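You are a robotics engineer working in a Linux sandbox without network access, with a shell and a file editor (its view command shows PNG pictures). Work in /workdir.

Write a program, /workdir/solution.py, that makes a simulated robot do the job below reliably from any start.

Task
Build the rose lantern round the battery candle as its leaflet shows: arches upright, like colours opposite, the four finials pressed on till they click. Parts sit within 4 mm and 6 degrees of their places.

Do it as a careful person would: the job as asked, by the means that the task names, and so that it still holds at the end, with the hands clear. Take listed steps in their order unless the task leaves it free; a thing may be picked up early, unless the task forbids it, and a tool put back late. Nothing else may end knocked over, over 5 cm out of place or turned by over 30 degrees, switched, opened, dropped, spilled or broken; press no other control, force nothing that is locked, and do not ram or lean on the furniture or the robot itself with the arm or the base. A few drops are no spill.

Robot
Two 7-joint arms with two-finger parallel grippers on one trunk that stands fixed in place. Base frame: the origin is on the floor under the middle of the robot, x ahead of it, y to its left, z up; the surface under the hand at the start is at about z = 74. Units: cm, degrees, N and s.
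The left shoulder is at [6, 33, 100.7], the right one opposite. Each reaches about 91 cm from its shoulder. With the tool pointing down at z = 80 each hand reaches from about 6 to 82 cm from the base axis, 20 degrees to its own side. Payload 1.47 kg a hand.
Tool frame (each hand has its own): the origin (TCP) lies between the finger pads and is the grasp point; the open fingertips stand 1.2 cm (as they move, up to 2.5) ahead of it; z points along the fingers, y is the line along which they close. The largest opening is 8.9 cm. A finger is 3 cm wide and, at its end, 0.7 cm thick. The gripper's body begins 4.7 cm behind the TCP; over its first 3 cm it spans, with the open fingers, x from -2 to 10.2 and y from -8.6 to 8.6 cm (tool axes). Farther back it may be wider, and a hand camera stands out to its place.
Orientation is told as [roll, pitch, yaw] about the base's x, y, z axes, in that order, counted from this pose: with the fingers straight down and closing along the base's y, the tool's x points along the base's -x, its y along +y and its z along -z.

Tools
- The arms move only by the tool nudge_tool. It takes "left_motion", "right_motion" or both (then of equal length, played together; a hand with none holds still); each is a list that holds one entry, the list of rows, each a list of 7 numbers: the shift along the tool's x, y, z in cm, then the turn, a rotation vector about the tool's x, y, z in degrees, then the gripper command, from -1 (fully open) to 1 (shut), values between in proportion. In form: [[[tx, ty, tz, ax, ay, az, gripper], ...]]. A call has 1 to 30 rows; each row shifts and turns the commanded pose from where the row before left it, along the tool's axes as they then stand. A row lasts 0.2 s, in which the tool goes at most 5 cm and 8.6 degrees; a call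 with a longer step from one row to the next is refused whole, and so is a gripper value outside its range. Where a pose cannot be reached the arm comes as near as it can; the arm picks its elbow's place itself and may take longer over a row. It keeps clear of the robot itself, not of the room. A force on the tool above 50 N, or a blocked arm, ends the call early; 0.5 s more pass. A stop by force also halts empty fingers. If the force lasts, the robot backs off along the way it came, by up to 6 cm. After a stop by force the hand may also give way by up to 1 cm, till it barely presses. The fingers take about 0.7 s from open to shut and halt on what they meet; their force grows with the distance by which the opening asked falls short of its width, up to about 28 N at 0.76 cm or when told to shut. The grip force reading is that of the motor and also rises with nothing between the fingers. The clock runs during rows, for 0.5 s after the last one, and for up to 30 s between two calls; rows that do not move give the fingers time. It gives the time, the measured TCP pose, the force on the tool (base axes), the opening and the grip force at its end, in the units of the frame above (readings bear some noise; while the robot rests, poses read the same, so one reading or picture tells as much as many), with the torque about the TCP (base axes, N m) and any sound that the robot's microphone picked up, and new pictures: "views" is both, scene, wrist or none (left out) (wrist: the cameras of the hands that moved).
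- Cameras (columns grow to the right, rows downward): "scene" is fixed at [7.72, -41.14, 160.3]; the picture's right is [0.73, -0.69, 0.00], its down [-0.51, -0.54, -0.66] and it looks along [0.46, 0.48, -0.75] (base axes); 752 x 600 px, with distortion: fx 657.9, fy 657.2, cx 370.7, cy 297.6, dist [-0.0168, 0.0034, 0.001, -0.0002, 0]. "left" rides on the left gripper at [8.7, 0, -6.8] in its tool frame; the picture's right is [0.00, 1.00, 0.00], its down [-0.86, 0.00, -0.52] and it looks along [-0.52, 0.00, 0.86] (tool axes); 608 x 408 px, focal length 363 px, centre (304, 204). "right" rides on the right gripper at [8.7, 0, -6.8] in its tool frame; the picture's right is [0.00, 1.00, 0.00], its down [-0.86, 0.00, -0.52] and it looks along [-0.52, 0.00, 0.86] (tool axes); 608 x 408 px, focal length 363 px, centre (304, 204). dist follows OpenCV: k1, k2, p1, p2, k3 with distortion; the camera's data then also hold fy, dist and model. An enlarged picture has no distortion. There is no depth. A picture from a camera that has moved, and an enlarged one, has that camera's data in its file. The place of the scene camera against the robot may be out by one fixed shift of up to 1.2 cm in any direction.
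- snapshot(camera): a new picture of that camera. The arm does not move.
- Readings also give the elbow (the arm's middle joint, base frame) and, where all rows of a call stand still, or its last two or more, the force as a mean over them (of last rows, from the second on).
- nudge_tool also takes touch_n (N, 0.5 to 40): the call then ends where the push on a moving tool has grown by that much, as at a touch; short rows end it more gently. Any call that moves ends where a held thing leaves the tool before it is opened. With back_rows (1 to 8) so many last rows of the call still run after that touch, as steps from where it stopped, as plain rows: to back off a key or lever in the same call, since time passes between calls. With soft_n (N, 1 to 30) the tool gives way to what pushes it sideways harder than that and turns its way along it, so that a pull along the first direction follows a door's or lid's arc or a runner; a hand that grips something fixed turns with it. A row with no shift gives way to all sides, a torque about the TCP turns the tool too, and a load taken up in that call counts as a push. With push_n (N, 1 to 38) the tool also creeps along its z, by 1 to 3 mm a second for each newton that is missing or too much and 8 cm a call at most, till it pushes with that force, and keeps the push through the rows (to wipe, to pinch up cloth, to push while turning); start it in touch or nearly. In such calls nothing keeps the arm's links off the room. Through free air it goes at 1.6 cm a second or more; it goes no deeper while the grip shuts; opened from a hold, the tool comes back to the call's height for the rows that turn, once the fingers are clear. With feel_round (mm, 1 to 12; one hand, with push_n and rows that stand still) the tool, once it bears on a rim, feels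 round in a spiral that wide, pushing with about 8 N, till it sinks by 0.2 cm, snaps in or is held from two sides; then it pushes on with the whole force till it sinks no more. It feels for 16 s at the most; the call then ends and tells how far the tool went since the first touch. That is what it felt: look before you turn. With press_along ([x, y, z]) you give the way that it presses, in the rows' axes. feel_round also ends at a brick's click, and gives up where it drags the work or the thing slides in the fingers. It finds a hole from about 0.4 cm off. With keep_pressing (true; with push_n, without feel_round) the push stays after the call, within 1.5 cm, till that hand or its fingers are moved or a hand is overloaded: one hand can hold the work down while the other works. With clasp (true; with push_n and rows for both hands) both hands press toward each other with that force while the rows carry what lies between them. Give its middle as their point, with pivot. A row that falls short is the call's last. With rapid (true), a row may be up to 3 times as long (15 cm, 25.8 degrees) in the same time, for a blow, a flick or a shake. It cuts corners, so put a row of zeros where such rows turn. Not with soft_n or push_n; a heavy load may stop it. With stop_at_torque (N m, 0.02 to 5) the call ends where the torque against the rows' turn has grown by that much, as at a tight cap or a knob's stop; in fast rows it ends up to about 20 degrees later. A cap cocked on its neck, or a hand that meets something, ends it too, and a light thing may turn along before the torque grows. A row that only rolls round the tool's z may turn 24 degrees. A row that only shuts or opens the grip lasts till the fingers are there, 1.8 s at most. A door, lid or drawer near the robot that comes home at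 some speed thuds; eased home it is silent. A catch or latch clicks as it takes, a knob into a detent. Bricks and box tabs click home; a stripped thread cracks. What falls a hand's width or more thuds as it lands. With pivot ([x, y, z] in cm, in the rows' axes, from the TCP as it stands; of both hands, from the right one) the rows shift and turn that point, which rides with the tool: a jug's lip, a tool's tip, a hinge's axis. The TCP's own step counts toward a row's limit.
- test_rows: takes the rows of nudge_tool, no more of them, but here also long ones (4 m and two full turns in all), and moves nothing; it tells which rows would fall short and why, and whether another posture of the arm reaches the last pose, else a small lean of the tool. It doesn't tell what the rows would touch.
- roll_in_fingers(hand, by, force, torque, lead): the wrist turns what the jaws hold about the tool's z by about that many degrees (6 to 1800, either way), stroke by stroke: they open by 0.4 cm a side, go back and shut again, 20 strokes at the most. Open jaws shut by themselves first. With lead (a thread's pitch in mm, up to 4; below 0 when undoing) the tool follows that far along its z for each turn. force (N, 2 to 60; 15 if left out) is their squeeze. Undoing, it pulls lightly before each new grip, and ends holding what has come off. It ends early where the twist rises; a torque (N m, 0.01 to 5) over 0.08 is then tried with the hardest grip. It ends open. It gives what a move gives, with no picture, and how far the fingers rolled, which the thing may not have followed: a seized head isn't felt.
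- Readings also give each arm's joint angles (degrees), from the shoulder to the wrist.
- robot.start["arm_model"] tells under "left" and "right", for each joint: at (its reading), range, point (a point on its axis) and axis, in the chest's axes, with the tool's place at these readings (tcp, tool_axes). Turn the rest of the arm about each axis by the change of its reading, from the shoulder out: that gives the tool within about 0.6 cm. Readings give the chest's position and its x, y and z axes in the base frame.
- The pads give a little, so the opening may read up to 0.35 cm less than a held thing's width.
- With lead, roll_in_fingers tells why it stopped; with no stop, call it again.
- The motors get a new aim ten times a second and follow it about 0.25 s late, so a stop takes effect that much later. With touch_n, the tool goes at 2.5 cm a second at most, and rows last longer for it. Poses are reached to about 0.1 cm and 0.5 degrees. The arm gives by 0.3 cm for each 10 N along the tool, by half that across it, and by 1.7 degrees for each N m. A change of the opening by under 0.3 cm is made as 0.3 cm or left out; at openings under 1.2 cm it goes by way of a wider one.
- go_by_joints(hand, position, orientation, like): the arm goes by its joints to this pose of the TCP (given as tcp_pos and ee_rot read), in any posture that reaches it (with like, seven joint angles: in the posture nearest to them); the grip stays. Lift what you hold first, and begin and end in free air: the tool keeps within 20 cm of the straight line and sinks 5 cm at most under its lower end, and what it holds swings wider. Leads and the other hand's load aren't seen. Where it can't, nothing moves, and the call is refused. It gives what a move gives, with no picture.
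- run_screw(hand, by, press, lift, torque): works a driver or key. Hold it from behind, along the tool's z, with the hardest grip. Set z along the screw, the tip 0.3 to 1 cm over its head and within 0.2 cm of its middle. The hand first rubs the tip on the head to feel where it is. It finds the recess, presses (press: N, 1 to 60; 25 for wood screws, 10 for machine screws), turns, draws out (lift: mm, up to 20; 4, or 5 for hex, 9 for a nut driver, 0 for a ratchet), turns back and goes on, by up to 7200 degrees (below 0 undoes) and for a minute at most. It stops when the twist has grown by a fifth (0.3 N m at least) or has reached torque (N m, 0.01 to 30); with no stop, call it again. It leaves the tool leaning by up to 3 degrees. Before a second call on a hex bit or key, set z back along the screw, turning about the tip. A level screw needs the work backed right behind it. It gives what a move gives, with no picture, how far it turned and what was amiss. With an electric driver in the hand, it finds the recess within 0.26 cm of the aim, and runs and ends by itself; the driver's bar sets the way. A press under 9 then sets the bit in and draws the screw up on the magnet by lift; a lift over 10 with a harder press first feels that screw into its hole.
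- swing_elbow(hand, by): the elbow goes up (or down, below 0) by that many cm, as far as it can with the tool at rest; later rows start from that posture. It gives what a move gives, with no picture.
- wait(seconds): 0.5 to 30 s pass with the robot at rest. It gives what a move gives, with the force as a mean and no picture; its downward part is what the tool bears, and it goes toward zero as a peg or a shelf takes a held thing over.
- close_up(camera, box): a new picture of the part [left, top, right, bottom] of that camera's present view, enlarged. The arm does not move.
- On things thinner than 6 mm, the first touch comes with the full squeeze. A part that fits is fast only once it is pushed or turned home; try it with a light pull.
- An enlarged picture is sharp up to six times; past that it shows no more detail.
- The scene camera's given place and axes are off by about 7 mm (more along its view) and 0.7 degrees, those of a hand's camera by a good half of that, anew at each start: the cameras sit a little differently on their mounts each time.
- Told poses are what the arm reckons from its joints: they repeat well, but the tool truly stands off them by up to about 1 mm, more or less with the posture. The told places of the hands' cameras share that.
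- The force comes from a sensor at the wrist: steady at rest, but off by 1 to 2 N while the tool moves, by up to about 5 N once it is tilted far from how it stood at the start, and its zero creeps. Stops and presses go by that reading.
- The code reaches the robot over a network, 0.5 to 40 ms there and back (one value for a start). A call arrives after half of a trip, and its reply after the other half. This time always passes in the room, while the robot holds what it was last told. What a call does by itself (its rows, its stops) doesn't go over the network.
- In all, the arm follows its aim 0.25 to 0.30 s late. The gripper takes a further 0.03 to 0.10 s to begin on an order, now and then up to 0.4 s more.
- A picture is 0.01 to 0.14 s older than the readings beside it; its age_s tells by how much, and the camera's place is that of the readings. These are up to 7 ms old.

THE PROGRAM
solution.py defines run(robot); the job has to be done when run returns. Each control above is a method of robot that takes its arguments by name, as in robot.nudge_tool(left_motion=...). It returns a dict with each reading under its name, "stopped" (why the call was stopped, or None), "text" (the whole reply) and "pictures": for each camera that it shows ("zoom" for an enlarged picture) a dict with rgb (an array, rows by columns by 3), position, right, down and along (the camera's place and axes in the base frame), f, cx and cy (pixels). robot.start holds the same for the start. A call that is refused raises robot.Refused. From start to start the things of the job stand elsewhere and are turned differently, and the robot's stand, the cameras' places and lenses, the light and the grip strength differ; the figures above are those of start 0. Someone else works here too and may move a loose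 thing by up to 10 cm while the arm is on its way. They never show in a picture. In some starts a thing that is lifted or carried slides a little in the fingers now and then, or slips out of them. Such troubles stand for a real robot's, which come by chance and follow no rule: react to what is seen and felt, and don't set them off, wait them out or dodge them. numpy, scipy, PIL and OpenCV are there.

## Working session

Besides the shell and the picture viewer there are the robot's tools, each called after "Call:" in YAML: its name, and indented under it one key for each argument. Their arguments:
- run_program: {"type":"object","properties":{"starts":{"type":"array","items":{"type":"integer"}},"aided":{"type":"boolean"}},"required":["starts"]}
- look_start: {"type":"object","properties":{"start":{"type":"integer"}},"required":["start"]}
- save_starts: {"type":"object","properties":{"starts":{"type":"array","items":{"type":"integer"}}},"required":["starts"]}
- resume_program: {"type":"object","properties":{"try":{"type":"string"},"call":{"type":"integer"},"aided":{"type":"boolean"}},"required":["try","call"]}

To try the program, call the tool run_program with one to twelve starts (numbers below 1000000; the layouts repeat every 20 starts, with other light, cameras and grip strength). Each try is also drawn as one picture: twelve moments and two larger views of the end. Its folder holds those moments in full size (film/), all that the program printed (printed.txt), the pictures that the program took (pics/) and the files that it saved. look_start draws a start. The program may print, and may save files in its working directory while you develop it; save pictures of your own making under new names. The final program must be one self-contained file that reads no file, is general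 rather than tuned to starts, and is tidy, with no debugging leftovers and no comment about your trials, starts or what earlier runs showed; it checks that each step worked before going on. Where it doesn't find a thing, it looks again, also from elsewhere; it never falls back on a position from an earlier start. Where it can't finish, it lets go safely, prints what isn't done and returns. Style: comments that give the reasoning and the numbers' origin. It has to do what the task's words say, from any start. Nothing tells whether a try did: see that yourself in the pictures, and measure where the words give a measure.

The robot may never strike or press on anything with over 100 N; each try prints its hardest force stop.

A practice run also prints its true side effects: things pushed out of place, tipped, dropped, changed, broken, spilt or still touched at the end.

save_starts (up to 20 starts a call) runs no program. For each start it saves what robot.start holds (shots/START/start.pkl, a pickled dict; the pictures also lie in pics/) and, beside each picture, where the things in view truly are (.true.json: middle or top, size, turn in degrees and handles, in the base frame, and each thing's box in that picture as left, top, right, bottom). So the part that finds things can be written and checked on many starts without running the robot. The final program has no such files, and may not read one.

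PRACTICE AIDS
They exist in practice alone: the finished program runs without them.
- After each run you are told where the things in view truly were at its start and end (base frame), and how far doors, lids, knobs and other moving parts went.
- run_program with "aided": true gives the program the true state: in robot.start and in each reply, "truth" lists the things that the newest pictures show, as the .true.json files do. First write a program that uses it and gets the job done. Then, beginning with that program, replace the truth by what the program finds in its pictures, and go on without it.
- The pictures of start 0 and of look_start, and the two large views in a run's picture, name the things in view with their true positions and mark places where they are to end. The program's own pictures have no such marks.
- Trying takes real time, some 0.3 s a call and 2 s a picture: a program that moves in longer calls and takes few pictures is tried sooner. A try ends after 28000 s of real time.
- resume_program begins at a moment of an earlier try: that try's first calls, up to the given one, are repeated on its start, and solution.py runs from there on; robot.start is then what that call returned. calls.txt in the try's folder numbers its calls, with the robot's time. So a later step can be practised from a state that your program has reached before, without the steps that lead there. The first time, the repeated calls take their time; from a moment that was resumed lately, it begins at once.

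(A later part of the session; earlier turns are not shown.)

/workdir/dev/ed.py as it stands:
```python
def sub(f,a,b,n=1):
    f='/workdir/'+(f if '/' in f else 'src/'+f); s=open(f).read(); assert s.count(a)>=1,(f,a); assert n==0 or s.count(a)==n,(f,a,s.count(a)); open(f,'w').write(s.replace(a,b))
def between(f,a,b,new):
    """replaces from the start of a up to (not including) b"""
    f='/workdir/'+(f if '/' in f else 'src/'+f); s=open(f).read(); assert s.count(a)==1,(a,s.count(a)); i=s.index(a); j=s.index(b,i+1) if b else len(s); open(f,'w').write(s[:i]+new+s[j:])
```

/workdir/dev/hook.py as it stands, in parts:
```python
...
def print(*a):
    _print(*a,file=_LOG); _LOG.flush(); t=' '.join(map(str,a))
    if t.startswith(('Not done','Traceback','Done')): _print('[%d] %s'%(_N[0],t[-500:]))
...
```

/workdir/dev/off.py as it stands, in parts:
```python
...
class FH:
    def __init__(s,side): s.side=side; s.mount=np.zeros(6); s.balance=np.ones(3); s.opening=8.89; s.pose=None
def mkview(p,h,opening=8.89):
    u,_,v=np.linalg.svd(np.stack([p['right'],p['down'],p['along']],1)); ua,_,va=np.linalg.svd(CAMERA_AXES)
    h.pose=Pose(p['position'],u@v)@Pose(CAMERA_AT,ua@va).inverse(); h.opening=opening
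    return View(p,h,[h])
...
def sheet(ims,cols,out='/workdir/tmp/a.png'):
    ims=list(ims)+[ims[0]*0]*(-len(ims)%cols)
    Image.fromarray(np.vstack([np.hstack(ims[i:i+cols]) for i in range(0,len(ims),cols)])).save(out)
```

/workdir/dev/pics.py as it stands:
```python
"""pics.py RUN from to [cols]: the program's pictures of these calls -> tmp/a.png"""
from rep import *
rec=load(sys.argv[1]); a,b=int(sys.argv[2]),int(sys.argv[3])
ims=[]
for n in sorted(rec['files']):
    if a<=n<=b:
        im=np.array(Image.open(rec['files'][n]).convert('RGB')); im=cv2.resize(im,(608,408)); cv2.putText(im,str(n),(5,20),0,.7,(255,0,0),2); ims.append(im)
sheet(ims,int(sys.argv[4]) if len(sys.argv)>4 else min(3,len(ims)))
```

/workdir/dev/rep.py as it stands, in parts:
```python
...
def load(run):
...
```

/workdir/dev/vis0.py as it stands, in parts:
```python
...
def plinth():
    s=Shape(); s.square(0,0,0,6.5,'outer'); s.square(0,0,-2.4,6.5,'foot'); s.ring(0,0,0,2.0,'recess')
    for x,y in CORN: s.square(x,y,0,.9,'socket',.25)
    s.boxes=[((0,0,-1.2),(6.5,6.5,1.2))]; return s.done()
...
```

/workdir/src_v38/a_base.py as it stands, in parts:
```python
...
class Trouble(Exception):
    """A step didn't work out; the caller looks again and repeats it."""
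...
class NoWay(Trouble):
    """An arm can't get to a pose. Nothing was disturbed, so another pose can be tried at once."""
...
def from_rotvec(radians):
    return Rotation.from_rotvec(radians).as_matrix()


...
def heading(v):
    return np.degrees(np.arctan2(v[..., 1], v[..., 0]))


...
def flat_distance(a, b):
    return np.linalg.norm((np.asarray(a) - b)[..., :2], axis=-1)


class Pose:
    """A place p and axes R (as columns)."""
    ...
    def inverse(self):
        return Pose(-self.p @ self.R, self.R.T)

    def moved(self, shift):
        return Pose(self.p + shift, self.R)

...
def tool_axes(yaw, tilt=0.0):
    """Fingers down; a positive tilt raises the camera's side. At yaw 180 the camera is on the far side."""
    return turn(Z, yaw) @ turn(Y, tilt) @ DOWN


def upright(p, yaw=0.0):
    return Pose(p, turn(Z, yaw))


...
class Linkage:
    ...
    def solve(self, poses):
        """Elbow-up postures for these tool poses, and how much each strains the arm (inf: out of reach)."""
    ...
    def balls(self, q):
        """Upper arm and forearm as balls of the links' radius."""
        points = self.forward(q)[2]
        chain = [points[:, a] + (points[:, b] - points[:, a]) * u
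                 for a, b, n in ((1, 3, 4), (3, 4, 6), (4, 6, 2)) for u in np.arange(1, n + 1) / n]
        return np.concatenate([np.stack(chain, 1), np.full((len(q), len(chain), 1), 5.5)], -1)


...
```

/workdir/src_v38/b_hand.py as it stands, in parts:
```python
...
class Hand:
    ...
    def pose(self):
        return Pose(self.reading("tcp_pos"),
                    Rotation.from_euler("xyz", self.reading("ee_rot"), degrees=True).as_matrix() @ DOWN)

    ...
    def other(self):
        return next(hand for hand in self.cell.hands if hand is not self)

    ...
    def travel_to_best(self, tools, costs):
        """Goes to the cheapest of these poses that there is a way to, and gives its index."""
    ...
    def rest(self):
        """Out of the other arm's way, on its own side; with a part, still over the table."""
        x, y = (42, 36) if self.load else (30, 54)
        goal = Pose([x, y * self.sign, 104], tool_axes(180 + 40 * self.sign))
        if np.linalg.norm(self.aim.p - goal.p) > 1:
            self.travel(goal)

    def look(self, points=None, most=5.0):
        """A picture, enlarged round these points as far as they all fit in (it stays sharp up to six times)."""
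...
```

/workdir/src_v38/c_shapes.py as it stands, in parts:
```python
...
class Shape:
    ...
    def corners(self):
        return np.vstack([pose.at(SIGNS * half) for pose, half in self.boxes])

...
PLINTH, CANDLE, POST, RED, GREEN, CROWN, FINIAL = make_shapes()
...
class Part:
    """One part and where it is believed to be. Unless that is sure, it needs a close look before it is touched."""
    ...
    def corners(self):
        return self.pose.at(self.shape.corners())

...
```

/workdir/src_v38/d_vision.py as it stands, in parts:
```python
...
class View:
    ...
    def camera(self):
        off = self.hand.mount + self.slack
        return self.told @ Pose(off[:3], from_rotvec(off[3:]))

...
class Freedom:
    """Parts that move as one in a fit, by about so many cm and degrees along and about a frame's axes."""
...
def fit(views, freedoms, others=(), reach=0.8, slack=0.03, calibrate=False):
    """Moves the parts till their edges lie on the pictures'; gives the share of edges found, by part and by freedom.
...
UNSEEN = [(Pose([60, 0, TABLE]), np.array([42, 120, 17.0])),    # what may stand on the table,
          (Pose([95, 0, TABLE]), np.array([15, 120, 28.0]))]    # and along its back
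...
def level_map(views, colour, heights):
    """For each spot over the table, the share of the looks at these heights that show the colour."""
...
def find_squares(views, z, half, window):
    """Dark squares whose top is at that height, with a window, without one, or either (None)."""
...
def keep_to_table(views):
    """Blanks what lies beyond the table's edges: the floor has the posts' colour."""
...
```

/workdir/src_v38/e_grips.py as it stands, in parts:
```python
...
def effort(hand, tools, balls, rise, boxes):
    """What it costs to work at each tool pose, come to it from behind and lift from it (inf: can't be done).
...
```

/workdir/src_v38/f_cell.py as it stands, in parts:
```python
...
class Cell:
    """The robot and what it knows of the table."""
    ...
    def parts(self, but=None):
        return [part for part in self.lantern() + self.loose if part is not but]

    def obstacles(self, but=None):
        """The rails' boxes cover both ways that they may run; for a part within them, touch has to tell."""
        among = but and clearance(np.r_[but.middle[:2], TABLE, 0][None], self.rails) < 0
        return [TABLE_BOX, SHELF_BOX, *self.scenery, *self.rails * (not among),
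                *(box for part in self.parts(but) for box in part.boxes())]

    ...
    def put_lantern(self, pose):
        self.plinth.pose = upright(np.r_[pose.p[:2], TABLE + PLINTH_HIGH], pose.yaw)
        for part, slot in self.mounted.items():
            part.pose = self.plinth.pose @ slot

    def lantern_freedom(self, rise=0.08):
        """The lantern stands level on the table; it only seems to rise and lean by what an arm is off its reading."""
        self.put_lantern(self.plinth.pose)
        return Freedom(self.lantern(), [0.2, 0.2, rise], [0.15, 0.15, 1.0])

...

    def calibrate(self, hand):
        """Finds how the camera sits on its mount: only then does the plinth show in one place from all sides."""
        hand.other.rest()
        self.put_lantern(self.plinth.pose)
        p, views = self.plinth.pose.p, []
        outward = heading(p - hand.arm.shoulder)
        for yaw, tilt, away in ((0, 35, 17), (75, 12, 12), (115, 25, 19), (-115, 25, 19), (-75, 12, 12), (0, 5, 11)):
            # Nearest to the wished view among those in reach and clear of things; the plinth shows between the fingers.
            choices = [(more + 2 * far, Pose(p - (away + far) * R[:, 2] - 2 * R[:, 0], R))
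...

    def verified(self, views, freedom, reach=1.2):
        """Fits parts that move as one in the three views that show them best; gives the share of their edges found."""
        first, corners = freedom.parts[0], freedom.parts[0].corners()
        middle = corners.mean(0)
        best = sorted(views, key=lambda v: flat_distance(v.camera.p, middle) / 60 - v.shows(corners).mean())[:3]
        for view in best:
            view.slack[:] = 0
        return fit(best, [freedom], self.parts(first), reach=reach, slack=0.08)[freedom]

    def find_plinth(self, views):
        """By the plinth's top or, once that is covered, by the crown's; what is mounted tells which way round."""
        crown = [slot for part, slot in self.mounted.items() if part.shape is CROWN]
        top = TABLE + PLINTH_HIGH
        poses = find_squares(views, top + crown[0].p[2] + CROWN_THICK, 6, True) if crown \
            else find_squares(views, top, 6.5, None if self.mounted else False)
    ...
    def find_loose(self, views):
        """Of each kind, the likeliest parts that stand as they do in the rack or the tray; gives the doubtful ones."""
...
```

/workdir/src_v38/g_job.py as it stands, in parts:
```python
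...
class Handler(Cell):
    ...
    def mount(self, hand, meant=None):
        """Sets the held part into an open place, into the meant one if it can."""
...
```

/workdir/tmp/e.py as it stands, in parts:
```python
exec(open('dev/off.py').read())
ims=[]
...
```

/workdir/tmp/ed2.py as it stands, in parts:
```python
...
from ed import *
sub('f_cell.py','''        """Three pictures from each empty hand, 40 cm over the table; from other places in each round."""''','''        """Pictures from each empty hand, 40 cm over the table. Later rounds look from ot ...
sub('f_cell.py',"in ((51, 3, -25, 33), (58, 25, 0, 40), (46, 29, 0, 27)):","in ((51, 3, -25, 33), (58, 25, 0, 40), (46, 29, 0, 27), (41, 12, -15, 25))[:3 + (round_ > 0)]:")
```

View /workdir/tmp/a.png

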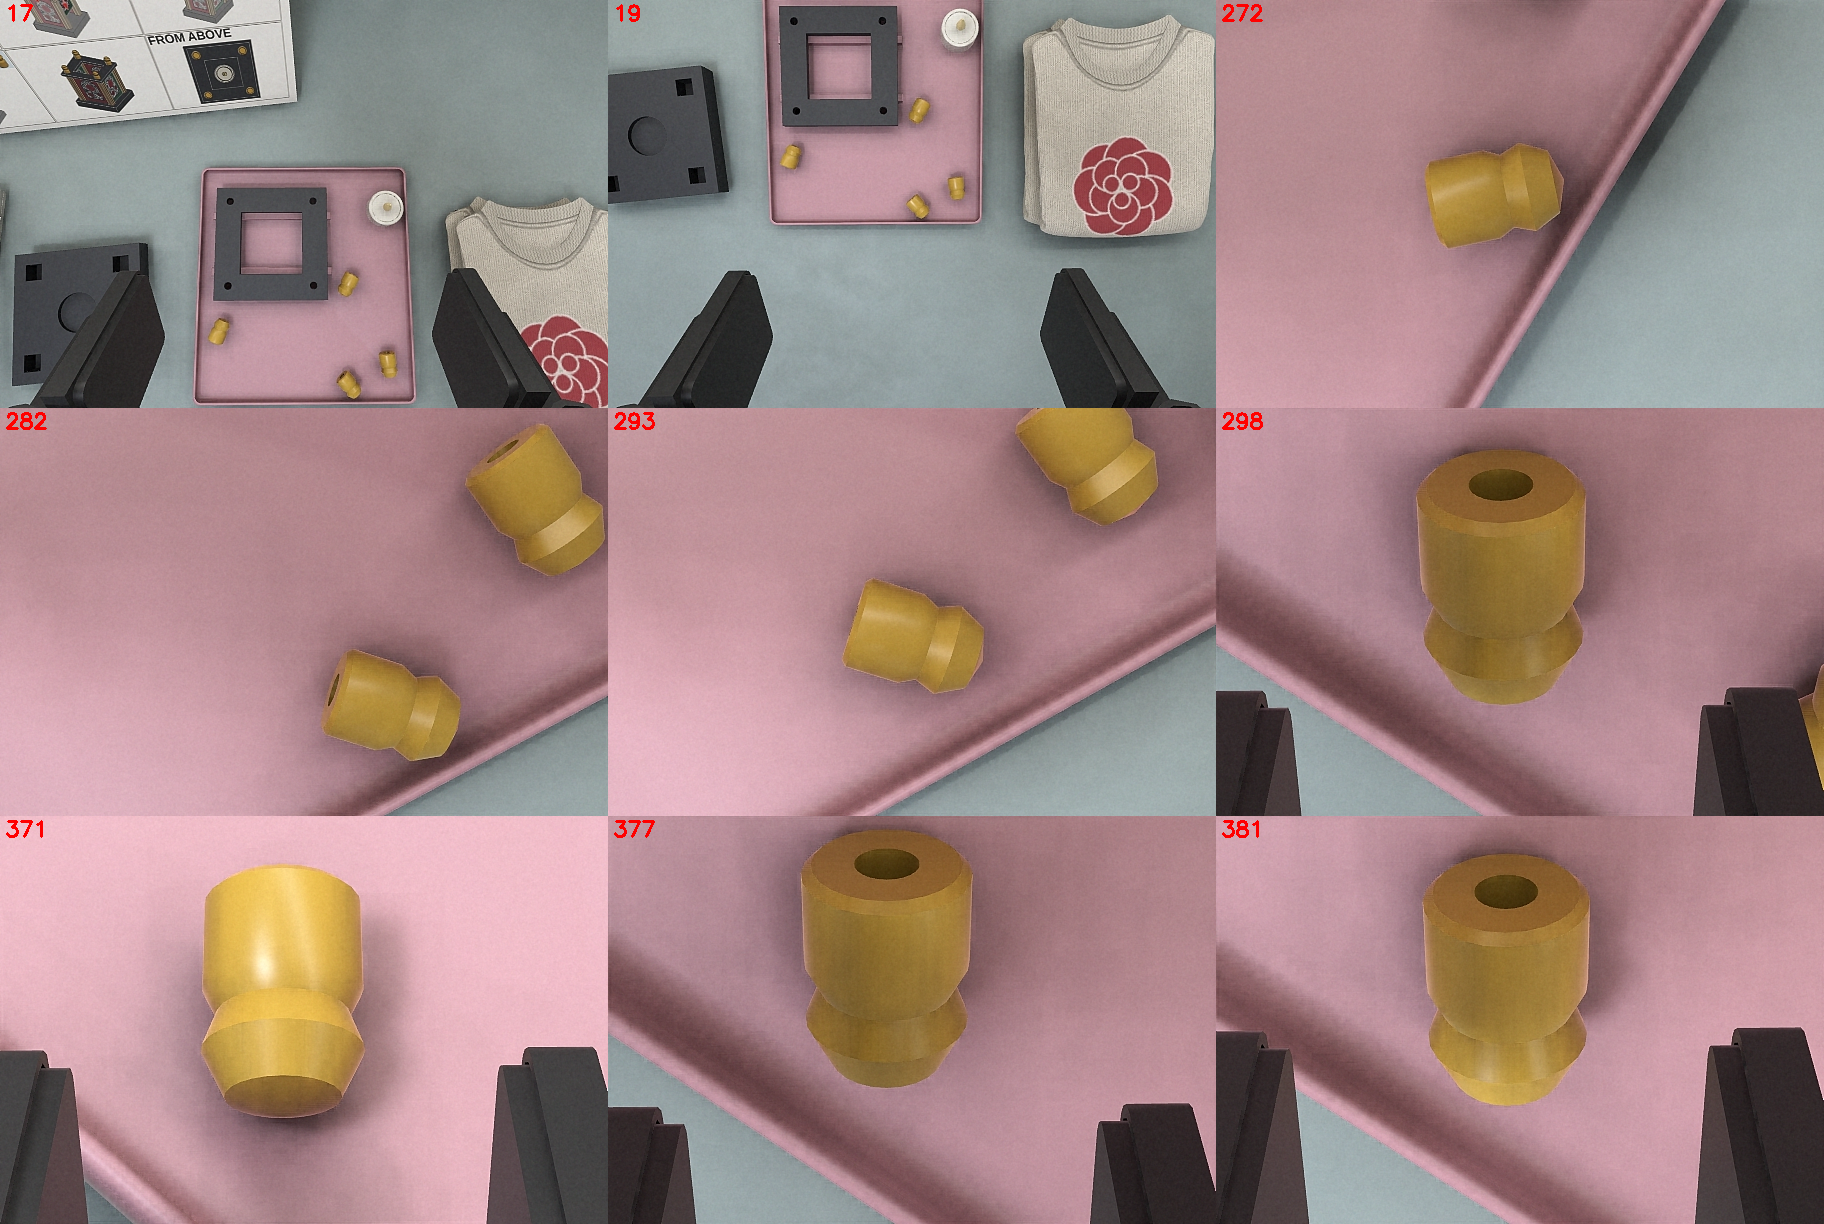

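```bash
cd /workdir; python - <<'E'
import sys; sys.path.insert(0,'dev')
from ed import *
between('f_cell.py','    def calibrate(self, hand):','    def verified(self','''    def round_views(self, hand):
        """Close pictures of the plinth from up to six sides."""
        hand.other.rest()
        p, views = self.plinth.pose.p, []
        outward = heading(p - hand.arm.shoulder)
        for yaw, tilt, away in ((0, 35, 17), (75, 12, 12), (115, 25, 19), (-115, 25, 19), (-75, 12, 12), (0, 5, 11)):
            # Nearest to the wished view among those in reach and clear of things; the plinth shows between the fingers.
            choices = [(more + 2 * far, Pose(p - (away + far) * R[:, 2] - 2 * R[:, 0], R))
                       for more in (0, 10, 20, 30) for far in (0, 3, 6, 10)
                       for R in [tool_axes(outward + 180 + yaw * (1 - more / 50), tilt + more * (tilt < 30))]]
            tools = [tool for _, tool in choices]
            cost = effort(hand, tools, hand.balls() + [0, 0, 0, 1.5], 0, self.obstacles())
            with contextlib.suppress(NoWay):
                hand.travel_to_best(tools, cost + [off / 10 for off, _ in choices])
                views.append(hand.look(self.plinth.corners()))
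        if len(views) < 3:
            raise NoWay(f"the {hand.side} hand can't get round the plinth")
        return views

    def calibrate(self, hand):
        """Finds how the camera sits on its mount: only then does the plinth show in one place from all sides."""
        self.put_lantern(self.plinth.pose)
        views, seen = self.round_views(hand), {}
        for view in views:    # each on its own first, since the mount may be out by more than the edges' spacing
            part = Part(PLINTH, self.plinth.pose)
            if fit([view], [Freedom([part], [0.8, 0.8, 0.8], [0.4, 0.4, 2])], self.loose, reach=2)[part] > 0.6:
                seen[view] = part.pose
        if len(seen) < 3:
            raise Trouble("the plinth isn't where it was")
        # In each view, mount and plinth together must account for the offset seen.
        A = np.vstack([np.hstack([view.camera.R, -np.eye(3, 2)]) for view in seen])
        b = np.concatenate([self.plinth.pose.p - pose.p for pose in seen.values()])
        x = np.linalg.solve(A.T @ A + np.diag([0.02] * 3 + [0.001] * 2), A.T @ b)
        hand.mount[:3] += x[:3]
        self.plinth.pose = upright(self.plinth.pose.p + np.r_[x[3:], 0], next(iter(seen.values())).yaw)
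        share = fit(views, [self.lantern_freedom(0.01)], self.loose, reach=0.3, calibrate=True)[self.plinth]
        if share < 0.7:
            hand.mount[:] = 0
            raise Trouble(f"the {hand.side} camera's views of the plinth don't agree")
        hand.calibrated = True

''')
E
cat > dev/cal.py <<'E'
"""cal.py RUNPREFIX scale: survey + calibration offline with the cameras put off by more"""
from rep import *
import time
src=sys.argv[3] if len(sys.argv)>3 else 'src'
exec(open('/workdir/%s/f_cell.py'%src).read())
np.set_printoptions(suppress=True)
rng=np.random.default_rng(int(sys.argv[4]) if len(sys.argv)>4 else 0); scale=float(sys.argv[2])
for run in sorted(glob.glob('/workdir/runs/%s*'%sys.argv[1])):
    run=run.split('/')[-1]; rec=load(run)
    cal={r['views'][0]['side']:r for r in rec['fits'] if r['kw'].get('calibrate')}
    later={v['side']:v['mount'] for r in rec['fits'] if not r['kw'].get('calibrate') for v in r['views']}
    hands={}; want={}; extra={}
    for s in ('left','right'):
        h=hands[s]=FH(s); h.balance=cal[s]['views'][0]['balance']
        w=np.r_[rng.normal(0,0.3*scale,2),rng.choice([-1,1])*rng.uniform(0.5,1)*scale*0.9,rng.normal(0,np.radians(0.25*scale),3)]
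        want[s]=w; t=later[s]
        extra[s]=Pose(t[:3],from_rotvec(t[3:]))@Pose(w[:3],from_rotvec(w[3:])).inverse()
    def view(n,s):
        v=mkview(pic(rec['files'][n]),hands[s]); v.told=v.told@extra[s]; return v
    ns=sorted(rec['files'])[:6]
    views=[view(n,'left' if i<3 else 'right') for i,n in enumerate(ns)]
    keep_to_table(views)
    c=Cell.__new__(Cell); c.scenery,c.floors,c.rails,c.bare=UNSEEN,[],[],None; c.plinth=c.rack_at=None; c.loose=[]; c.mounted={}
    c.round_views=lambda h:[view(v['n'],h.side) for v in cal[h.side]['views']]
    t=time.time(); out=[run[4:]]
    try:
        c.find_plinth(views); c.find_loose(views); out.append(len(c.loose))
        for s,h in hands.items():
            out.append('| want %s'%want[s][:3].round(1)); c.calibrate(h); c.find_loose(views)
            out+=['err',(h.mount-want[s])[:3].round(2),len(c.loose)]
    except Trouble as e: out.append('TROUBLE %s'%e)
    print(*out,'%.0fs'%(time.time()-t),flush=True)
E
cd dev; (timeout 560 python cal.py 038 1.8 > ../tmp/c1.txt 2>&1 &  timeout 560 python cal.py 037 1.8 src 1 > ../tmp/c2.txt 2>&1; wait); cat ../tmp/c1.txt ../tmp/c2.txt
```

```text
start103 TROUBLE the plinth isn't to be seen 1s
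start104 12 | want [-0.1 -0.7  1.5] err [ 0.02  0.01 -0.01] 13 | want [-0.1  0.7 -1.4] err [ 0.01 -0.01  0.  ] 14 28s
start109 12 | want [-0.4 -0.5 -1.3] TROUBLE the plinth isn't where it was 8s
start110 TROUBLE the plinth isn't to be seen 1s
start116 14 | want [-0.   0.4  0.9] err [ 0. -0. -0.] 14 | want [-0.4 -0.2 -1. ] err [ 0.01 -0.    0.  ] 14 26s
start117 TROUBLE the plinth isn't to be seen 1s
start118 12 | want [-0.4  0.5  1.2] err [ 0.   -0.02 -0.01] 14 | want [-0.6 -0.7  1.6] err [ 0.02  0.01 -0.  ] 14 25s
start119 11 | want [ 0.9 -0.2 -1.6] err [0.   0.01 0.  ] 12 | want [ 0.1 -0.3  1.2] err [0.01 0.02 0.  ] 13 26s
start120 13 | want [-0.1 -0.6  1.6] err [0.01 0.01 0.  ] 14 | want [ 0.2 -0.3 -0.8] err [-0.02 -0.    0.  ] 14 28s
start132 11 | want [-0.4  0.8  1.1] err [ 0.03 -0.02 -0.01] 12 | want [ 0.  -0.8 -1.5] err [0.01 0.04 0.01] 14 19s
start133 TROUBLE the plinth isn't to be seen 0s
start137 13 | want [0.2 0.2 1.5] err [-0.02 -0.   -0.  ] 14 | want [-0.4  0.6 -1.3] err [-0. -0.  0.] 14 19s
start100 11 | want [ 0.2  0.4 -1.6] err [-0.   -0.01  0.  ] 14 | want [ 0.3  0.2 -0.8] err [ 0.01 -0.01 -0.  ] 14 29s
start101 TROUBLE the plinth isn't to be seen 1s
start102 TROUBLE the plinth isn't to be seen 1s
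start105 13 | want [0.1 0.1 1.3] err [-0.02 -0.01 -0.  ] 14 | want [0.1 0.  0.9] err [ 0.02 -0.01 -0.  ] 14 27s
start106 TROUBLE the plinth isn't to be seen 1s
start107 10 | want [ 0.1 -0.3  1.5] err [-0.01  0.02 -0.  ] 14 | want [-0.2 -0.4  1.3] err [ 0.02  0.01 -0.  ] 14 27s
start108 TROUBLE the plinth isn't to be seen 1s
start111 12 | want [0.5 0.1 1. ] err [-0.04 -0.03 -0.01] 13 | want [ 0.  -0.8 -1.3] err [0.   0.03 0.01] 14 25s
start112 TROUBLE the plinth isn't to be seen 1s
start113 TROUBLE the plinth isn't to be seen 1s
start114 12 | want [-0.3 -0.2 -1.4] err [-0.  0.  0.] 13 | want [-0.2 -0.5  1.2] err [-0.    0.01  0.  ] 14 27s
start115 TROUBLE the plinth isn't to be seen 1s
```

```bash
cd /workdir; python - <<'E'
import sys; sys.path.insert(0,'dev')
from ed import *
sub('f_cell.py','''        for view in best:
            view.slack[:] = 0
        return fit(best, [freedom], self.parts(first), reach=reach, slack=0.08)[freedom]
''','''        for view in best:
            view.slack[:] = 0
        # Till it is calibrated, a camera may stand off by its mount's stated error; that is not kept for later.
        slack = [0.08 if view.hand.calibrated else 0.5 for view in best]
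        share = fit(best, [freedom], self.parts(first), reach=reach, slack=slack)[freedom]
        for view in best:
            view.slack *= view.hand.calibrated
        return share
''')
sub('dev/off.py',"s.opening=8.89; s.pose=None","s.opening=8.89; s.pose=None; s.calibrated=True")
sub('dev/cal.py',"h=hands[s]=FH(s);","h=hands[s]=FH(s); h.calibrated=False;")
sub('dev/cal.py',"c.find_plinth(views); c.find_loose(views); out.append(len(c.loose))","c.find_plinth(views); out.append('perr %s'%(c.plinth.pose.p-cal['right']['free'][0]['parts'][0][1][0])[:2].round(1)); c.find_loose(views); out.append(len(c.loose))")
E
cd dev; (timeout 570 python cal.py 038 1.8 > ../tmp/c1.txt 2>&1 &  timeout 570 python cal.py 037 1.8 src 1 > ../tmp/c2.txt 2>&1; wait); cat ../tmp/c1.txt ../tmp/c2.txt
```

```text
start103 perr [0.1 0.4] 14 | want [ 0.1 -0.1 -0.8] err [-0.01  0.01  0.01] 14 | want [ 0.5 -0.4 -1.6] err [-0.01  0.03  0.01] 14 33s
start104 perr [-0.2  0.3] 14 | want [-0.1 -0.7  1.5] err [ 0.02  0.01 -0.01] 14 | want [-0.1  0.7 -1.4] err [ 0.01 -0.01  0.  ] 14 32s
start109 perr [0.1 0.1] 14 | want [-0.4 -0.5 -1.3] err [0.01 0.02 0.  ] 14 | want [0.3 0.1 1.1] err [-0.01 -0.01 -0.01] 14 38s
start110 perr [0.7 1. ] 14 | want [ 0.8 -0.7 -1.3] err [-0.01  0.01  0.01] 14 | want [ 0.8  1.1 -0.9] err [-0.02 -0.02 -0.  ] 14 32s
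start116 perr [-0.5 -0.5] 14 | want [-0.   0.4  0.9] err [ 0. -0. -0.] 14 | want [-0.4 -0.2 -1. ] err [ 0.01 -0.    0.  ] 14 30s
start117 perr [0.  0.1] 13 | want [-0.1  0.9  1.1] err [-0.01  0.01  0.  ] 14 | want [ 0.5 -0.3  1.2] err [-0.   -0.01 -0.01] 14 35s
start118 perr [-0.3 -0.6] 13 | want [-0.4  0.5  1.2] err [ 0.   -0.02 -0.01] 14 | want [-0.6 -0.7  1.6] err [ 0.02  0.01 -0.  ] 14 31s
start119 perr [0.1 0.5] 13 | want [ 0.9 -0.2 -1.6] err [0.   0.01 0.  ] 13 | want [ 0.1 -0.3  1.2] err [0.01 0.02 0.  ] 13 31s
start120 perr [-0.3  0.3] 14 | want [-0.1 -0.6  1.6] err [0.01 0.01 0.  ] 14 | want [ 0.2 -0.3 -0.8] err [-0.02 -0.    0.  ] 14 33s
start132 perr [ 0.3 -0.3] 14 | want [-0.4  0.8  1.1] err [ 0.03 -0.02 -0.01] 14 | want [ 0.  -0.8 -1.5] err [0.01 0.04 0.01] 14 28s
start133 perr [0.7 0.8] 14 | want [-0.3 -0.6 -1. ] err [0.02 0.01 0.  ] 14 | want [0.6 0.8 1.3] err [-0.01  0.02 -0.  ] 14 33s
start137 perr [ 0.4 -0.2] 14 | want [0.2 0.2 1.5] err [-0.02 -0.   -0.  ] 14 | want [-0.4  0.6 -1.3] err [-0. -0.  0.] 14 23s
start100 perr [0.2 0.4] 14 | want [ 0.2  0.4 -1.6] err [-0.   -0.01  0.  ] 14 | want [ 0.3  0.2 -0.8] err [ 0.01 -0.01 -0.  ] 14 33s
start101 perr [-0.  -0.3] 14 | want [-0.1 -0.3 -0.9] err [-0.    0.01  0.  ] 14 | want [ 0.  -0.1 -1.2] err [-0.05 -0.    0.  ] 14 33s
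start102 perr [1.  0.1] 11 | want [-0.1 -0.2  1.6] err [ 0.02  0.01 -0.  ] 13 | want [-0.2  1.1 -1.6] err [ 0.   -0.02 -0.  ] 13 32s
start105 perr [-0.1  0.1] 14 | want [0.1 0.1 1.3] err [-0.02 -0.01 -0.  ] 14 | want [0.1 0.  0.9] err [ 0.02 -0.01 -0.  ] 14 31s
start106 perr [ 0.3 -0.9] 14 | want [-0.4  0.4 -0.9] err [ 0.01 -0.    0.  ] 14 | want [-0.7 -0.2 -0.8] err [-0.    0.01  0.01] 14 27s
start107 perr [-0.1  0.1] 14 | want [ 0.1 -0.3  1.5] err [-0.01  0.02 -0.  ] 14 | want [-0.2 -0.4  1.3] err [ 0.02  0.01 -0.  ] 14 29s
start108 perr [-0.2 -0.4] 14 | want [-0.8 -0.1 -1. ] err [-0.02  0.01  0.  ] 14 | want [0.5 0.4 0.9] err [ 0.01  0.   -0.  ] 14 34s
start111 perr [-0.4  0.1] 14 | want [0.5 0.1 1. ] err [-0.04 -0.03 -0.01] 14 | want [ 0.  -0.8 -1.3] err [0.   0.03 0.01] 14 29s
start112 perr [0.5 0.1] 14 | want [0.4 0.7 1. ] err [ 0. -0. -0.] 14 | want [-0.4  0.1  1.4] err [ 0.   -0.02 -0.01] 14 34s
start113 perr [1.2 0.1] 14 | want [-0.4  0.3  1.3] err [-0.01 -0.02 -0.01] 14 | want [ 0.3  1.4 -0.9] err [0.02 0.   0.  ] 14 36s
start114 perr [-0.6 -0.1] 14 | want [-0.3 -0.2 -1.4] err [-0.  0.  0.] 14 | want [-0.2 -0.5  1.2] err [-0.    0.01  0.  ] 14 31s
start115 perr [0.1 2.7] 14 | want [-0. -0. -1.] TROUBLE the plinth isn't where it was 11s
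```

```bash
cd /workdir; head -8 runs/037_start115/log.txt | cut -c1-400; grep -m3 "found\|stray" runs/037_start102/log.txt runs/038_start119/log.txt | cut -c1-500; cd dev; python pics.py 037_start115 1 45 4
```

```text
   [34] fit plinth 98 [ 0.07  0.1  -0.  ] [-0.1  0.  -0.2]
   mount left [-0.03  0.12 -1.  ] [-0.14  0.01  0.16] [62.26 -1.28 76.4 ]
   [50] fit plinth 98 [-0. -0. -0.] [ 0.   0.1 -0.1]
   mount right [ 0.36  0.19 -0.18] [0.02 0.11 0.05] [62.28 -1.21 76.4 ]
   [50] found plinth(62.3,-1.2,75.2|0) post(54.9,12.0,81.4|0) post(64.9,12.0,81.3|0) post(59.9,11.9,81.3|0) post(70.0,11.9,81.2|0) red(65.2,21.9,79.5|89) red(55.1,22.1,79.5|89) green(70.2,21.9,79.5|89) green(60.1,21.9,79.5|89) crown(66.9,-21.7,75.5|0) candle(66.9,-32.5,76.0|0) finial?(58.9,-34.5,75.7|0) finial?(56.1,-31.0,75.7|0) finial?(46.5,-11.5,75.2|0) finial?(55.2,-22.6,75.7|0)
== [50] t=99.2 add candle
   pick right candle(66.9,-32.5,76.0|0) tool yaw -119 tilt 0 S1
   [54] fit candle 84 [-0.   -0.04 -0.02] [-0.   0.1 -0. ]
runs/037_start102/log.txt:   [49] found plinth(51.1,-7.8,75.2|61) post(60.0,7.1,81.3|0) post(65.0,7.1,81.3|0) post(50.0,7.1,81.3|0) post(55.0,7.1,81.3|0) red(60.2,17.1,79.4|-269) red(50.2,17.0,79.5|-269) green(65.2,17.1,79.4|89) green(55.2,17.1,79.5|89) crown(62.0,-26.8,75.6|0) candle(59.3,-38.7,76.2|0) finial?(47.9,-21.7,75.7|0) finial?(66.5,-39.5,75.7|0) finial?(54.6,-40.4,75.7|0) finial?(47.4,-32.2,75.7|0)
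runs/037_start102/log.txt:   [524] found plinth(51.1,-7.8,75.2|61) finial?(60.5,-36.3,75.7|0)
runs/038_start119/log.txt:   [51] found plinth(63.6,7.6,75.2|81) post(60.0,22.1,81.3|-1) post(54.9,22.0,81.3|0) post(65.0,22.1,81.2|-1) post(49.9,22.0,81.3|0) red(60.1,32.1,79.5|89) red(50.1,32.0,79.4|-269) green(65.1,32.1,79.6|89) green(55.1,32.0,79.5|-269) crown(61.8,-11.7,75.6|0) candle(62.8,-24.4,76.2|0) finial?(77.3,-27.7,75.2|0) finial?(53.0,-13.1,75.7|0) finial?(47.0,-20.1,75.7|0) finial?(36.1,-15.1,75.2|0)
runs/038_start119/log.txt:   [214] stray red panel red?(68.2,7.1,81.3|82) 91+41 91+41 91+40 83+31 
```

View /workdir/tmp/a.png

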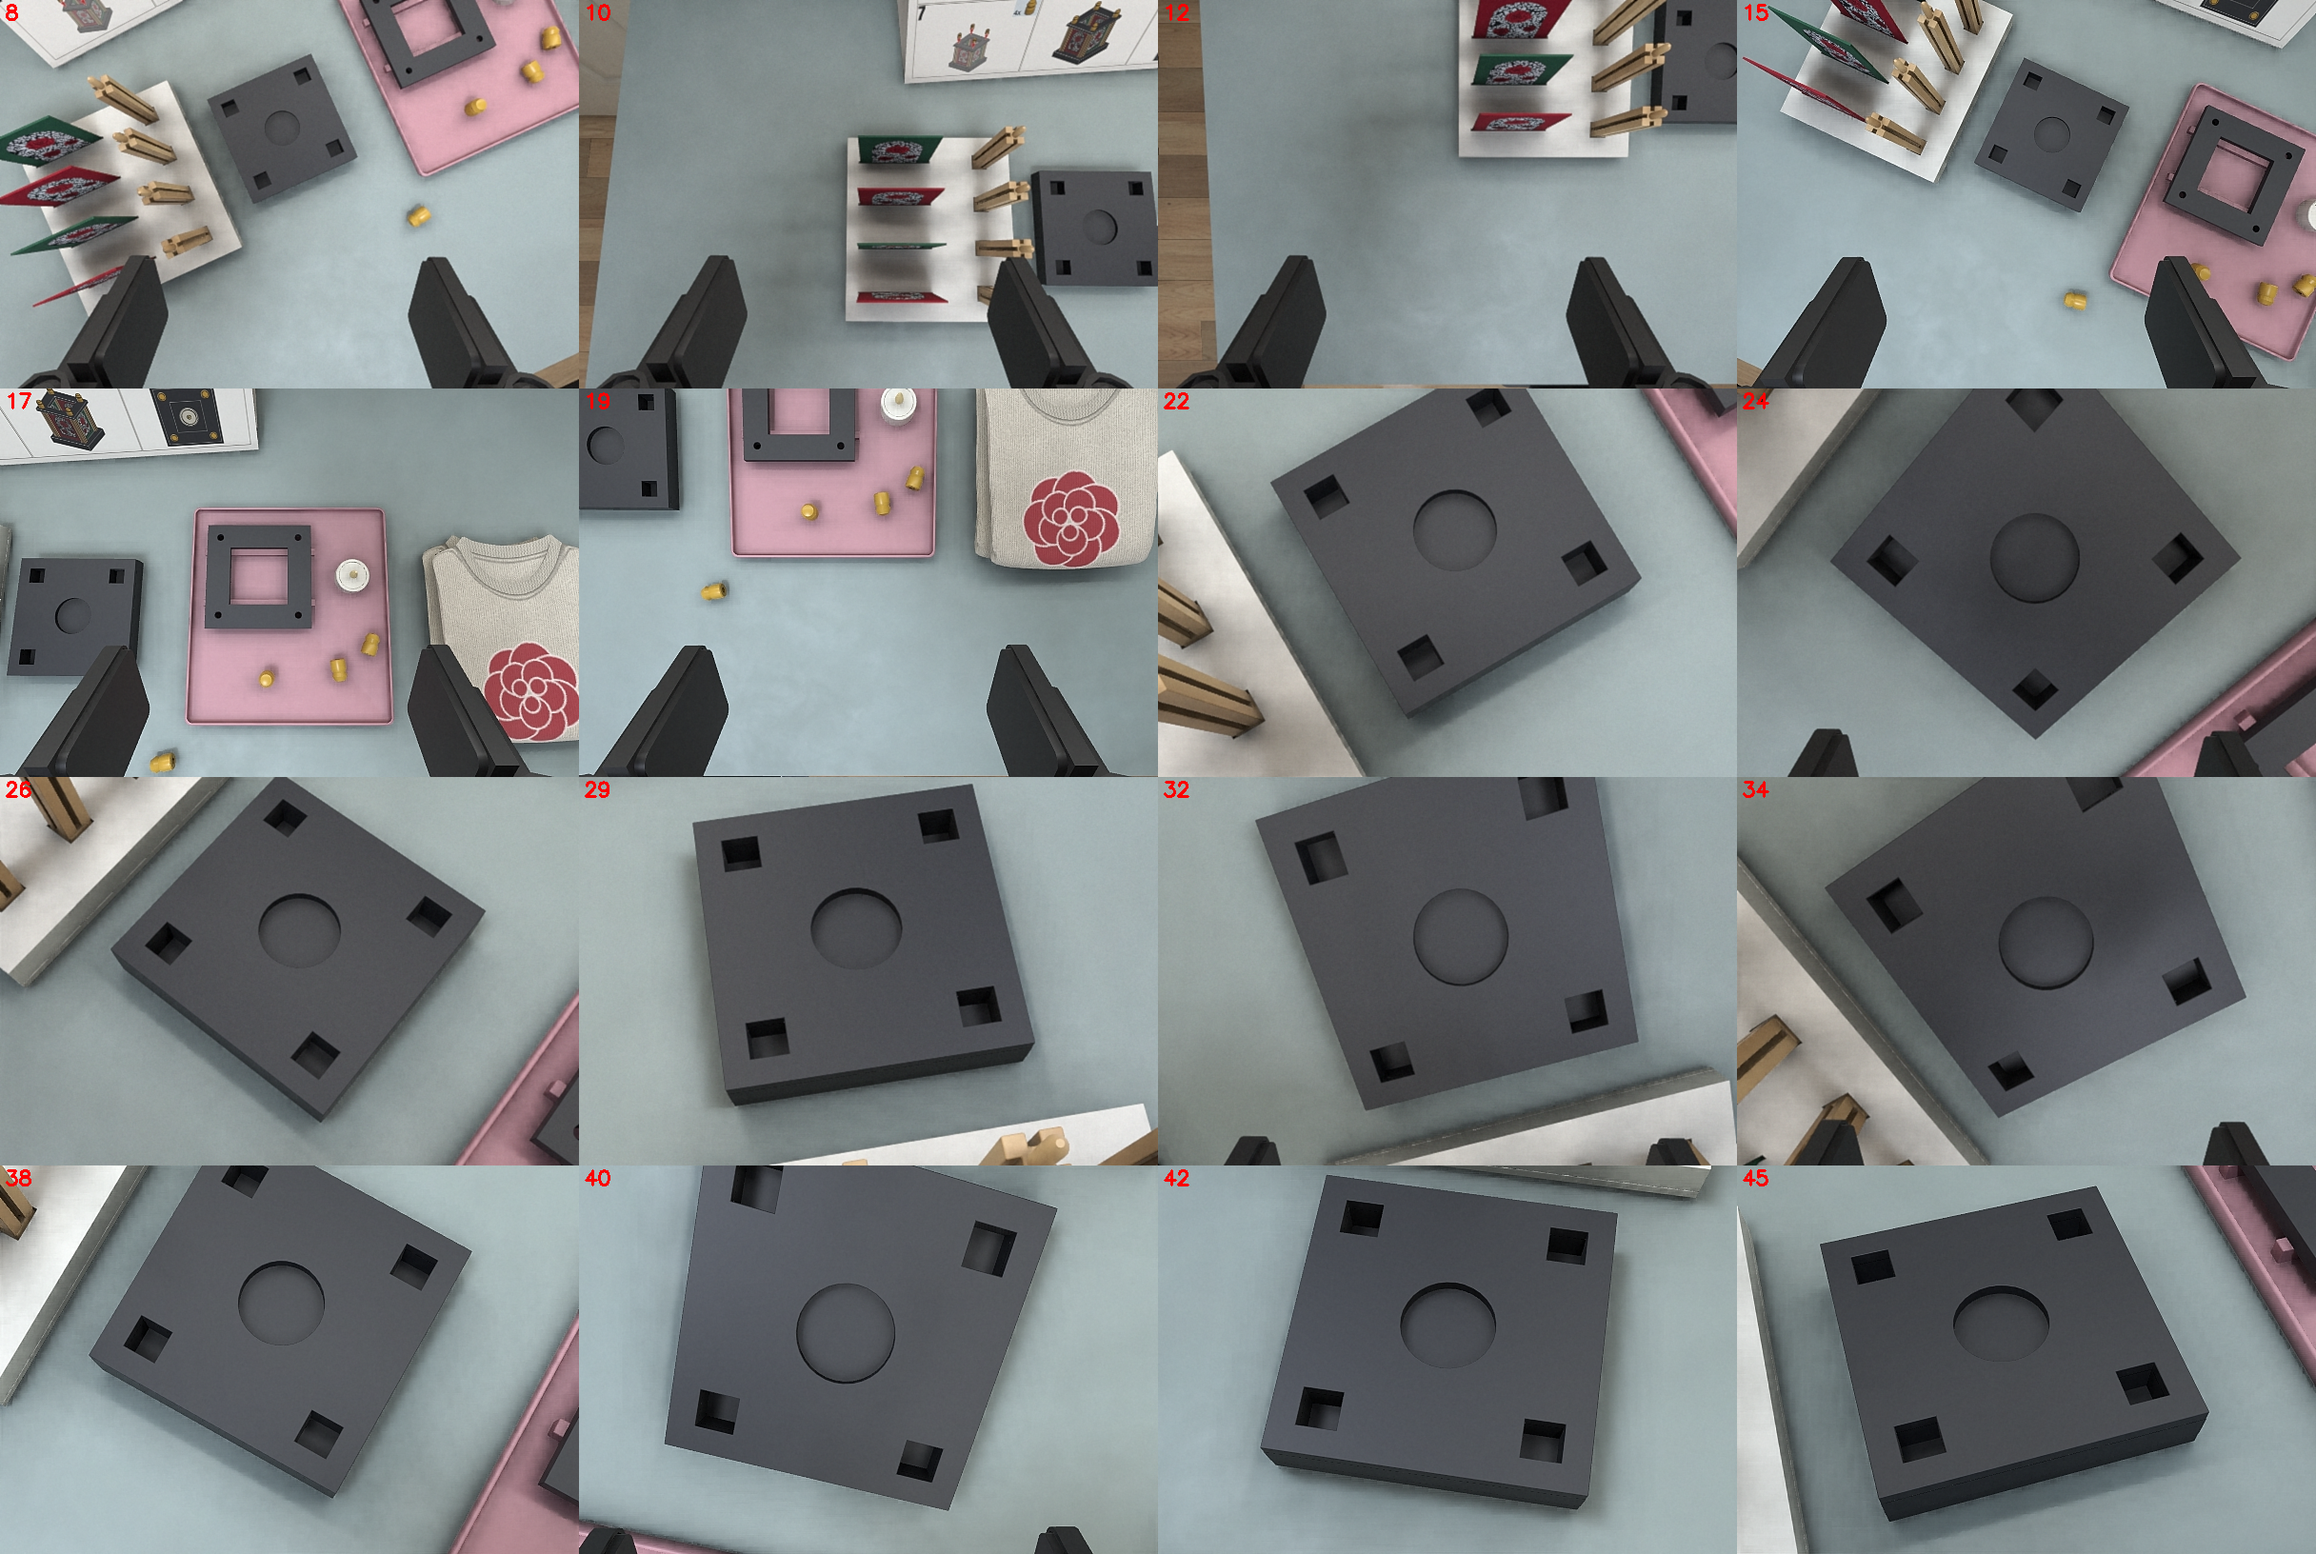

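```bash
cd /workdir/dev; sed -e 's/^    keep_to_table(views)/    if run[-3:] not in os.environ["ONLY"]: continue\n    keep_to_table(views); print({s:(w[:3].round(1),np.degrees(w[3:]).round(1)) for s,w in want.items()}); print([(p.p.round(1),p.yaw) for p in find_squares(views,76.4,6.5,False)])/' -e 's/^import time/import time,os/' cal.py > cal2.py
python - <<'E'
s=open('cal2.py').read()
s=s.replace("rng=np.random","""_f=fit
def fit(views,fr,*a,**k):
    r=_f(views,fr,*a,**k)
    if fr[0].parts[0].shape in (PLINTH,) or os.environ.get('ALL'): print('   ',fr[0].parts[0].name,fr[0].parts[0].pose.p.round(1),'%.2f'%r[fr[0]],fr[0].moved[:3].round(1),[(v.hand.side[0],v.slack[:3].round(1)) for v in views[:3]])
    return r
rng=np.random""",1)
open('cal2.py','w').write(s)
E
ONLY=115 python cal2.py 037 1.8 src 1; ONLY=119 ALL=1 python cal2.py 038 1.8 src 0 | tail -18 | cut -c1-100
```

```text
{'left': (array([-0., -0., -1.]), array([-0.1,  0.2,  0.1])), 'right': (array([-0.6,  0.5,  1. ]), array([-0.5, -0.4, -0.2]))}
[(array([62.2,  1.3, 76.4]), np.float64(0.0))]
    plinth [62.4  1.5 76.4] 0.41 [0.1 0.2 0. ] [('l', array([ 0.2, -0. , -0.5])), ('r', array([-0.1,  0.2,  0.9])), ('l', array([ 0.1, -0. ,  0.6]))]
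    plinth [62.1  1.9 76. ] 0.33 [-0.3  0.4 -0.4] [('l', array([ 0., -0., -0.]))]
    plinth [62.   1.3 75.4] 0.39 [-0.3 -0.2 -1. ] [('l', array([ 0., -0., -0.]))]
    plinth [62.5  1.9 75.3] 0.41 [ 0.1  0.4 -1.1] [('l', array([ 0.,  0., -0.]))]
    plinth [62.9 -0.2 76.9] 0.42 [ 0.5 -1.7  0.5] [('l', array([0., 0., 0.]))]
    plinth [62.3  2.  75.3] 0.40 [-0.   0.5 -1.1] [('l', array([-0., -0., -0.]))]
    plinth [62.   2.  75.5] 0.39 [-0.4  0.5 -0.9] [('l', array([ 0., -0., -0.]))]
start115 perr [0.1 2.7] 14 | want [-0. -0. -1.] TROUBLE the plinth isn't where it was 8s
    red panel [59.2 25.6 74.6] 0.14 [-0.1  0.1 -0. ] [('l', array([ 0., -0.,  0.])), ('l', array([-0
    red panel [59.9 32.1 74.6] 0.92 [-0.1  0.1  0. ] [('l', array([-0.,  0., -0.])), ('l', array([0.
    red panel [49.8 32.  74.5] 0.85 [ 0.   0.  -0.1] [('l', array([-0.,  0., -0.])), ('l', array([ 0
    green panel [64.9 32.1 74.7] 0.94 [-0.1  0.3  0.1] [('l', array([-0.,  0., -0.])), ('l', array([
    green panel [54.9 32.  74.5] 0.80 [ 0.2  0.4 -0.1] [('l', array([ 0.,  0., -0.])), ('l', array([
    green panel [63.8 25.9 74.6] 0.27 [-0.2  0.2  0. ] [('l', array([ 0., -0.,  0.])), ('l', array([
    green panel [64.9 32.1 74.6] 0.94 [-0.1  0.   0.1] [('l', array([-0.,  0., -0.])), ('l', array([
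    green panel [54.8 32.1 74.4] 0.81 [-0.  0. -0.] [('l', array([0., 0., 0.])), ('l', array([-0.,  
    crown [ 61.8 -11.7  75.2] 0.96 [-0.   0.3 -0. ] [('r', array([-0., -0.,  0.])), ('l', array([0. 
    crown [ 61.8 -21.1  75.2] 0.30 [0.  0.4 0. ] [('r', array([-0., -0.,  0.])), ('r', array([ 0., -
    crown [31.7  7.8 75.2] 0.00 [-0.  0.  0.] [('r', array([ 0., -0.,  0.])), ('l', array([-0., -0.,
    crown [62.  -2.5 75.2] 0.38 [-0.  -0.1 -0. ] [('r', array([-0., -0., -0.])), ('l', array([0., 0.
    crown [ 61.8 -11.7  75.2] 0.96 [-0.1 -0.1 -0.1] [('r', array([ 0., -0., -0.])), ('l', array([ 0.
    candle [ 62.8 -24.4  74.3] 0.89 [-0.1 -0.1 -0.1] [('r', array([-0., -0., -0.])), ('r', array([ 0
    candle [51.7 36.  74.4] 0.34 [-0.3 -0.1 -0. ] [('l', array([-0., -0., -0.])), ('l', array([ 0., 
    candle [66.2 20.  74.4] 0.32 [-0.  0. -0.] [('l', array([ 0., -0., -0.])), ('l', array([-0., -0.
    candle [ 62.8 -24.4  74.4] 0.89 [-0.1 -0.2 -0.2] [('r', array([-0., -0., -0.])), ('r', array([ 0
start119 perr [0.1 0.5] 13 | want [ 0.9 -0.2 -1.6] err [0.   0.01 0.  ] 13 | want [ 0.1 -0.3  1.2] e
```

```bash
cd /workdir/dev; cat > sq.py <<'E'
from rep import *
np.set_printoptions(suppress=True)
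rng=np.random.default_rng(3); ims=[]
for run in sorted(glob.glob('/workdir/runs/03[78]*')):
    run=run.split('/')[-1]; rec=load(run)
    cal={r['views'][0]['side']:r for r in rec['fits'] if r['kw'].get('calibrate')}
    later={v['side']:v['mount'] for r in rec['fits'] if not r['kw'].get('calibrate') for v in r['views']}
    hands={s:FH(s) for s in cal}
    for s in hands: hands[s].balance=cal[s]['views'][0]['balance']
    views=[mkview(pic(rec['files'][n]),hands['left' if i<3 else 'right']) for i,n in enumerate(sorted(rec['files'])[:6])]
    keep_to_table(views); true=cal['right']['free'][0]['parts'][0][1][0]; out=[]
    for k in range(9):
        for s in hands: hands[s].mount=np.zeros(6) if k==0 else later[s]+np.r_[rng.normal(0,[0.4,0.4,0.8]),rng.normal(0,np.radians(0.35),3)]
        P=find_squares(views,76.4,6.5,False); out.append(min(flat_distance(p.p,true) for p in P[:3]) if P else 99)
        if k==0 and run[-3:] in('115','113','102','110'): ims.append(cv2.cvtColor((level_map(views,'dark',[76.4])*255).astype(np.uint8)[60:260,150:350].repeat(2,0).repeat(2,1),cv2.COLOR_GRAY2RGB))
    print(run,np.round(out,1))
sheet(ims,4)
E
python sq.py
```

```text
037_start100 [0.4 1.1 0.5 0.4 1.7 0.4 0.5 0.5 0.1]
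037_start101 [0.3 0.3 0.6 0.5 0.7 0.2 0.6 0.6 0.7]
037_start102 [0.9 0.3 0.3 0.4 0.8 0.8 0.8 0.6 0.7]
037_start105 [0.4 0.2 0.2 0.4 0.4 0.5 0.2 0.6 0.3]
037_start106 [0.5 0.4 1.6 0.5 1.  0.9 0.2 0.6 0.8]
037_start107 [0.3 0.3 0.4 0.6 0.3 0.5 0.5 0.5 0.3]
037_start108 [0.2 3.1 0.1 0.6 0.8 0.4 0.6 0.5 0.7]
037_start111 [0.6 0.4 0.1 1.  0.3 0.3 0.2 0.3 1.1]
037_start112 [0.1 0.3 0.7 0.9 0.4 0.6 0.4 0.7 0.3]
037_start113 [0.6 0.9 0.3 0.4 0.7 0.2 0.6 0.6 0.4]
037_start114 [0.3 1.5 0.8 0.6 1.2 0.3 0.3 1.5 0.6]
037_start115 [0.3 0.3 0.5 0.3 0.4 0.4 0.9 0.3 0.4]
038_start103 [0.5 0.9 0.5 0.4 0.5 0.3 0.3 0.5 0.9]
038_start104 [0.3 0.7 0.5 0.5 0.7 1.  0.3 0.4 0.7]
038_start109 [0.6 0.5 0.8 0.1 0.8 0.9 0.7 0.3 1.3]
038_start110 [0.5 1.3 0.2 0.8 0.5 0.4 1.3 0.7 0.2]
038_start116 [0.8 0.5 0.7 0.7 0.2 0.1 1.1 0.2 0.8]
038_start117 [0.3 0.5 0.2 1.2 1.1 1.  0.7 0.3 0.5]
038_start118 [0.3 0.3 0.7 0.8 0.5 0.7 0.6 0.4 0.6]
038_start119 [0.5 0.2 0.8 0.8 0.6 0.8 0.8 0.3 0.4]
038_start120 [0.2 0.7 0.4 0.2 1.3 0.4 0.7 0.4 0.7]
038_start132 [0.1 0.3 0.1 0.4 0.1 0.3 0.5 0.4 0.8]
038_start133 [0.2 0.4 0.4 1.4 0.4 0.3 0.2 0.9 0.4]
038_start137 [0.2 0.9 0.4 0.2 0.4 1.1 0.2 0.2 0.1]
```

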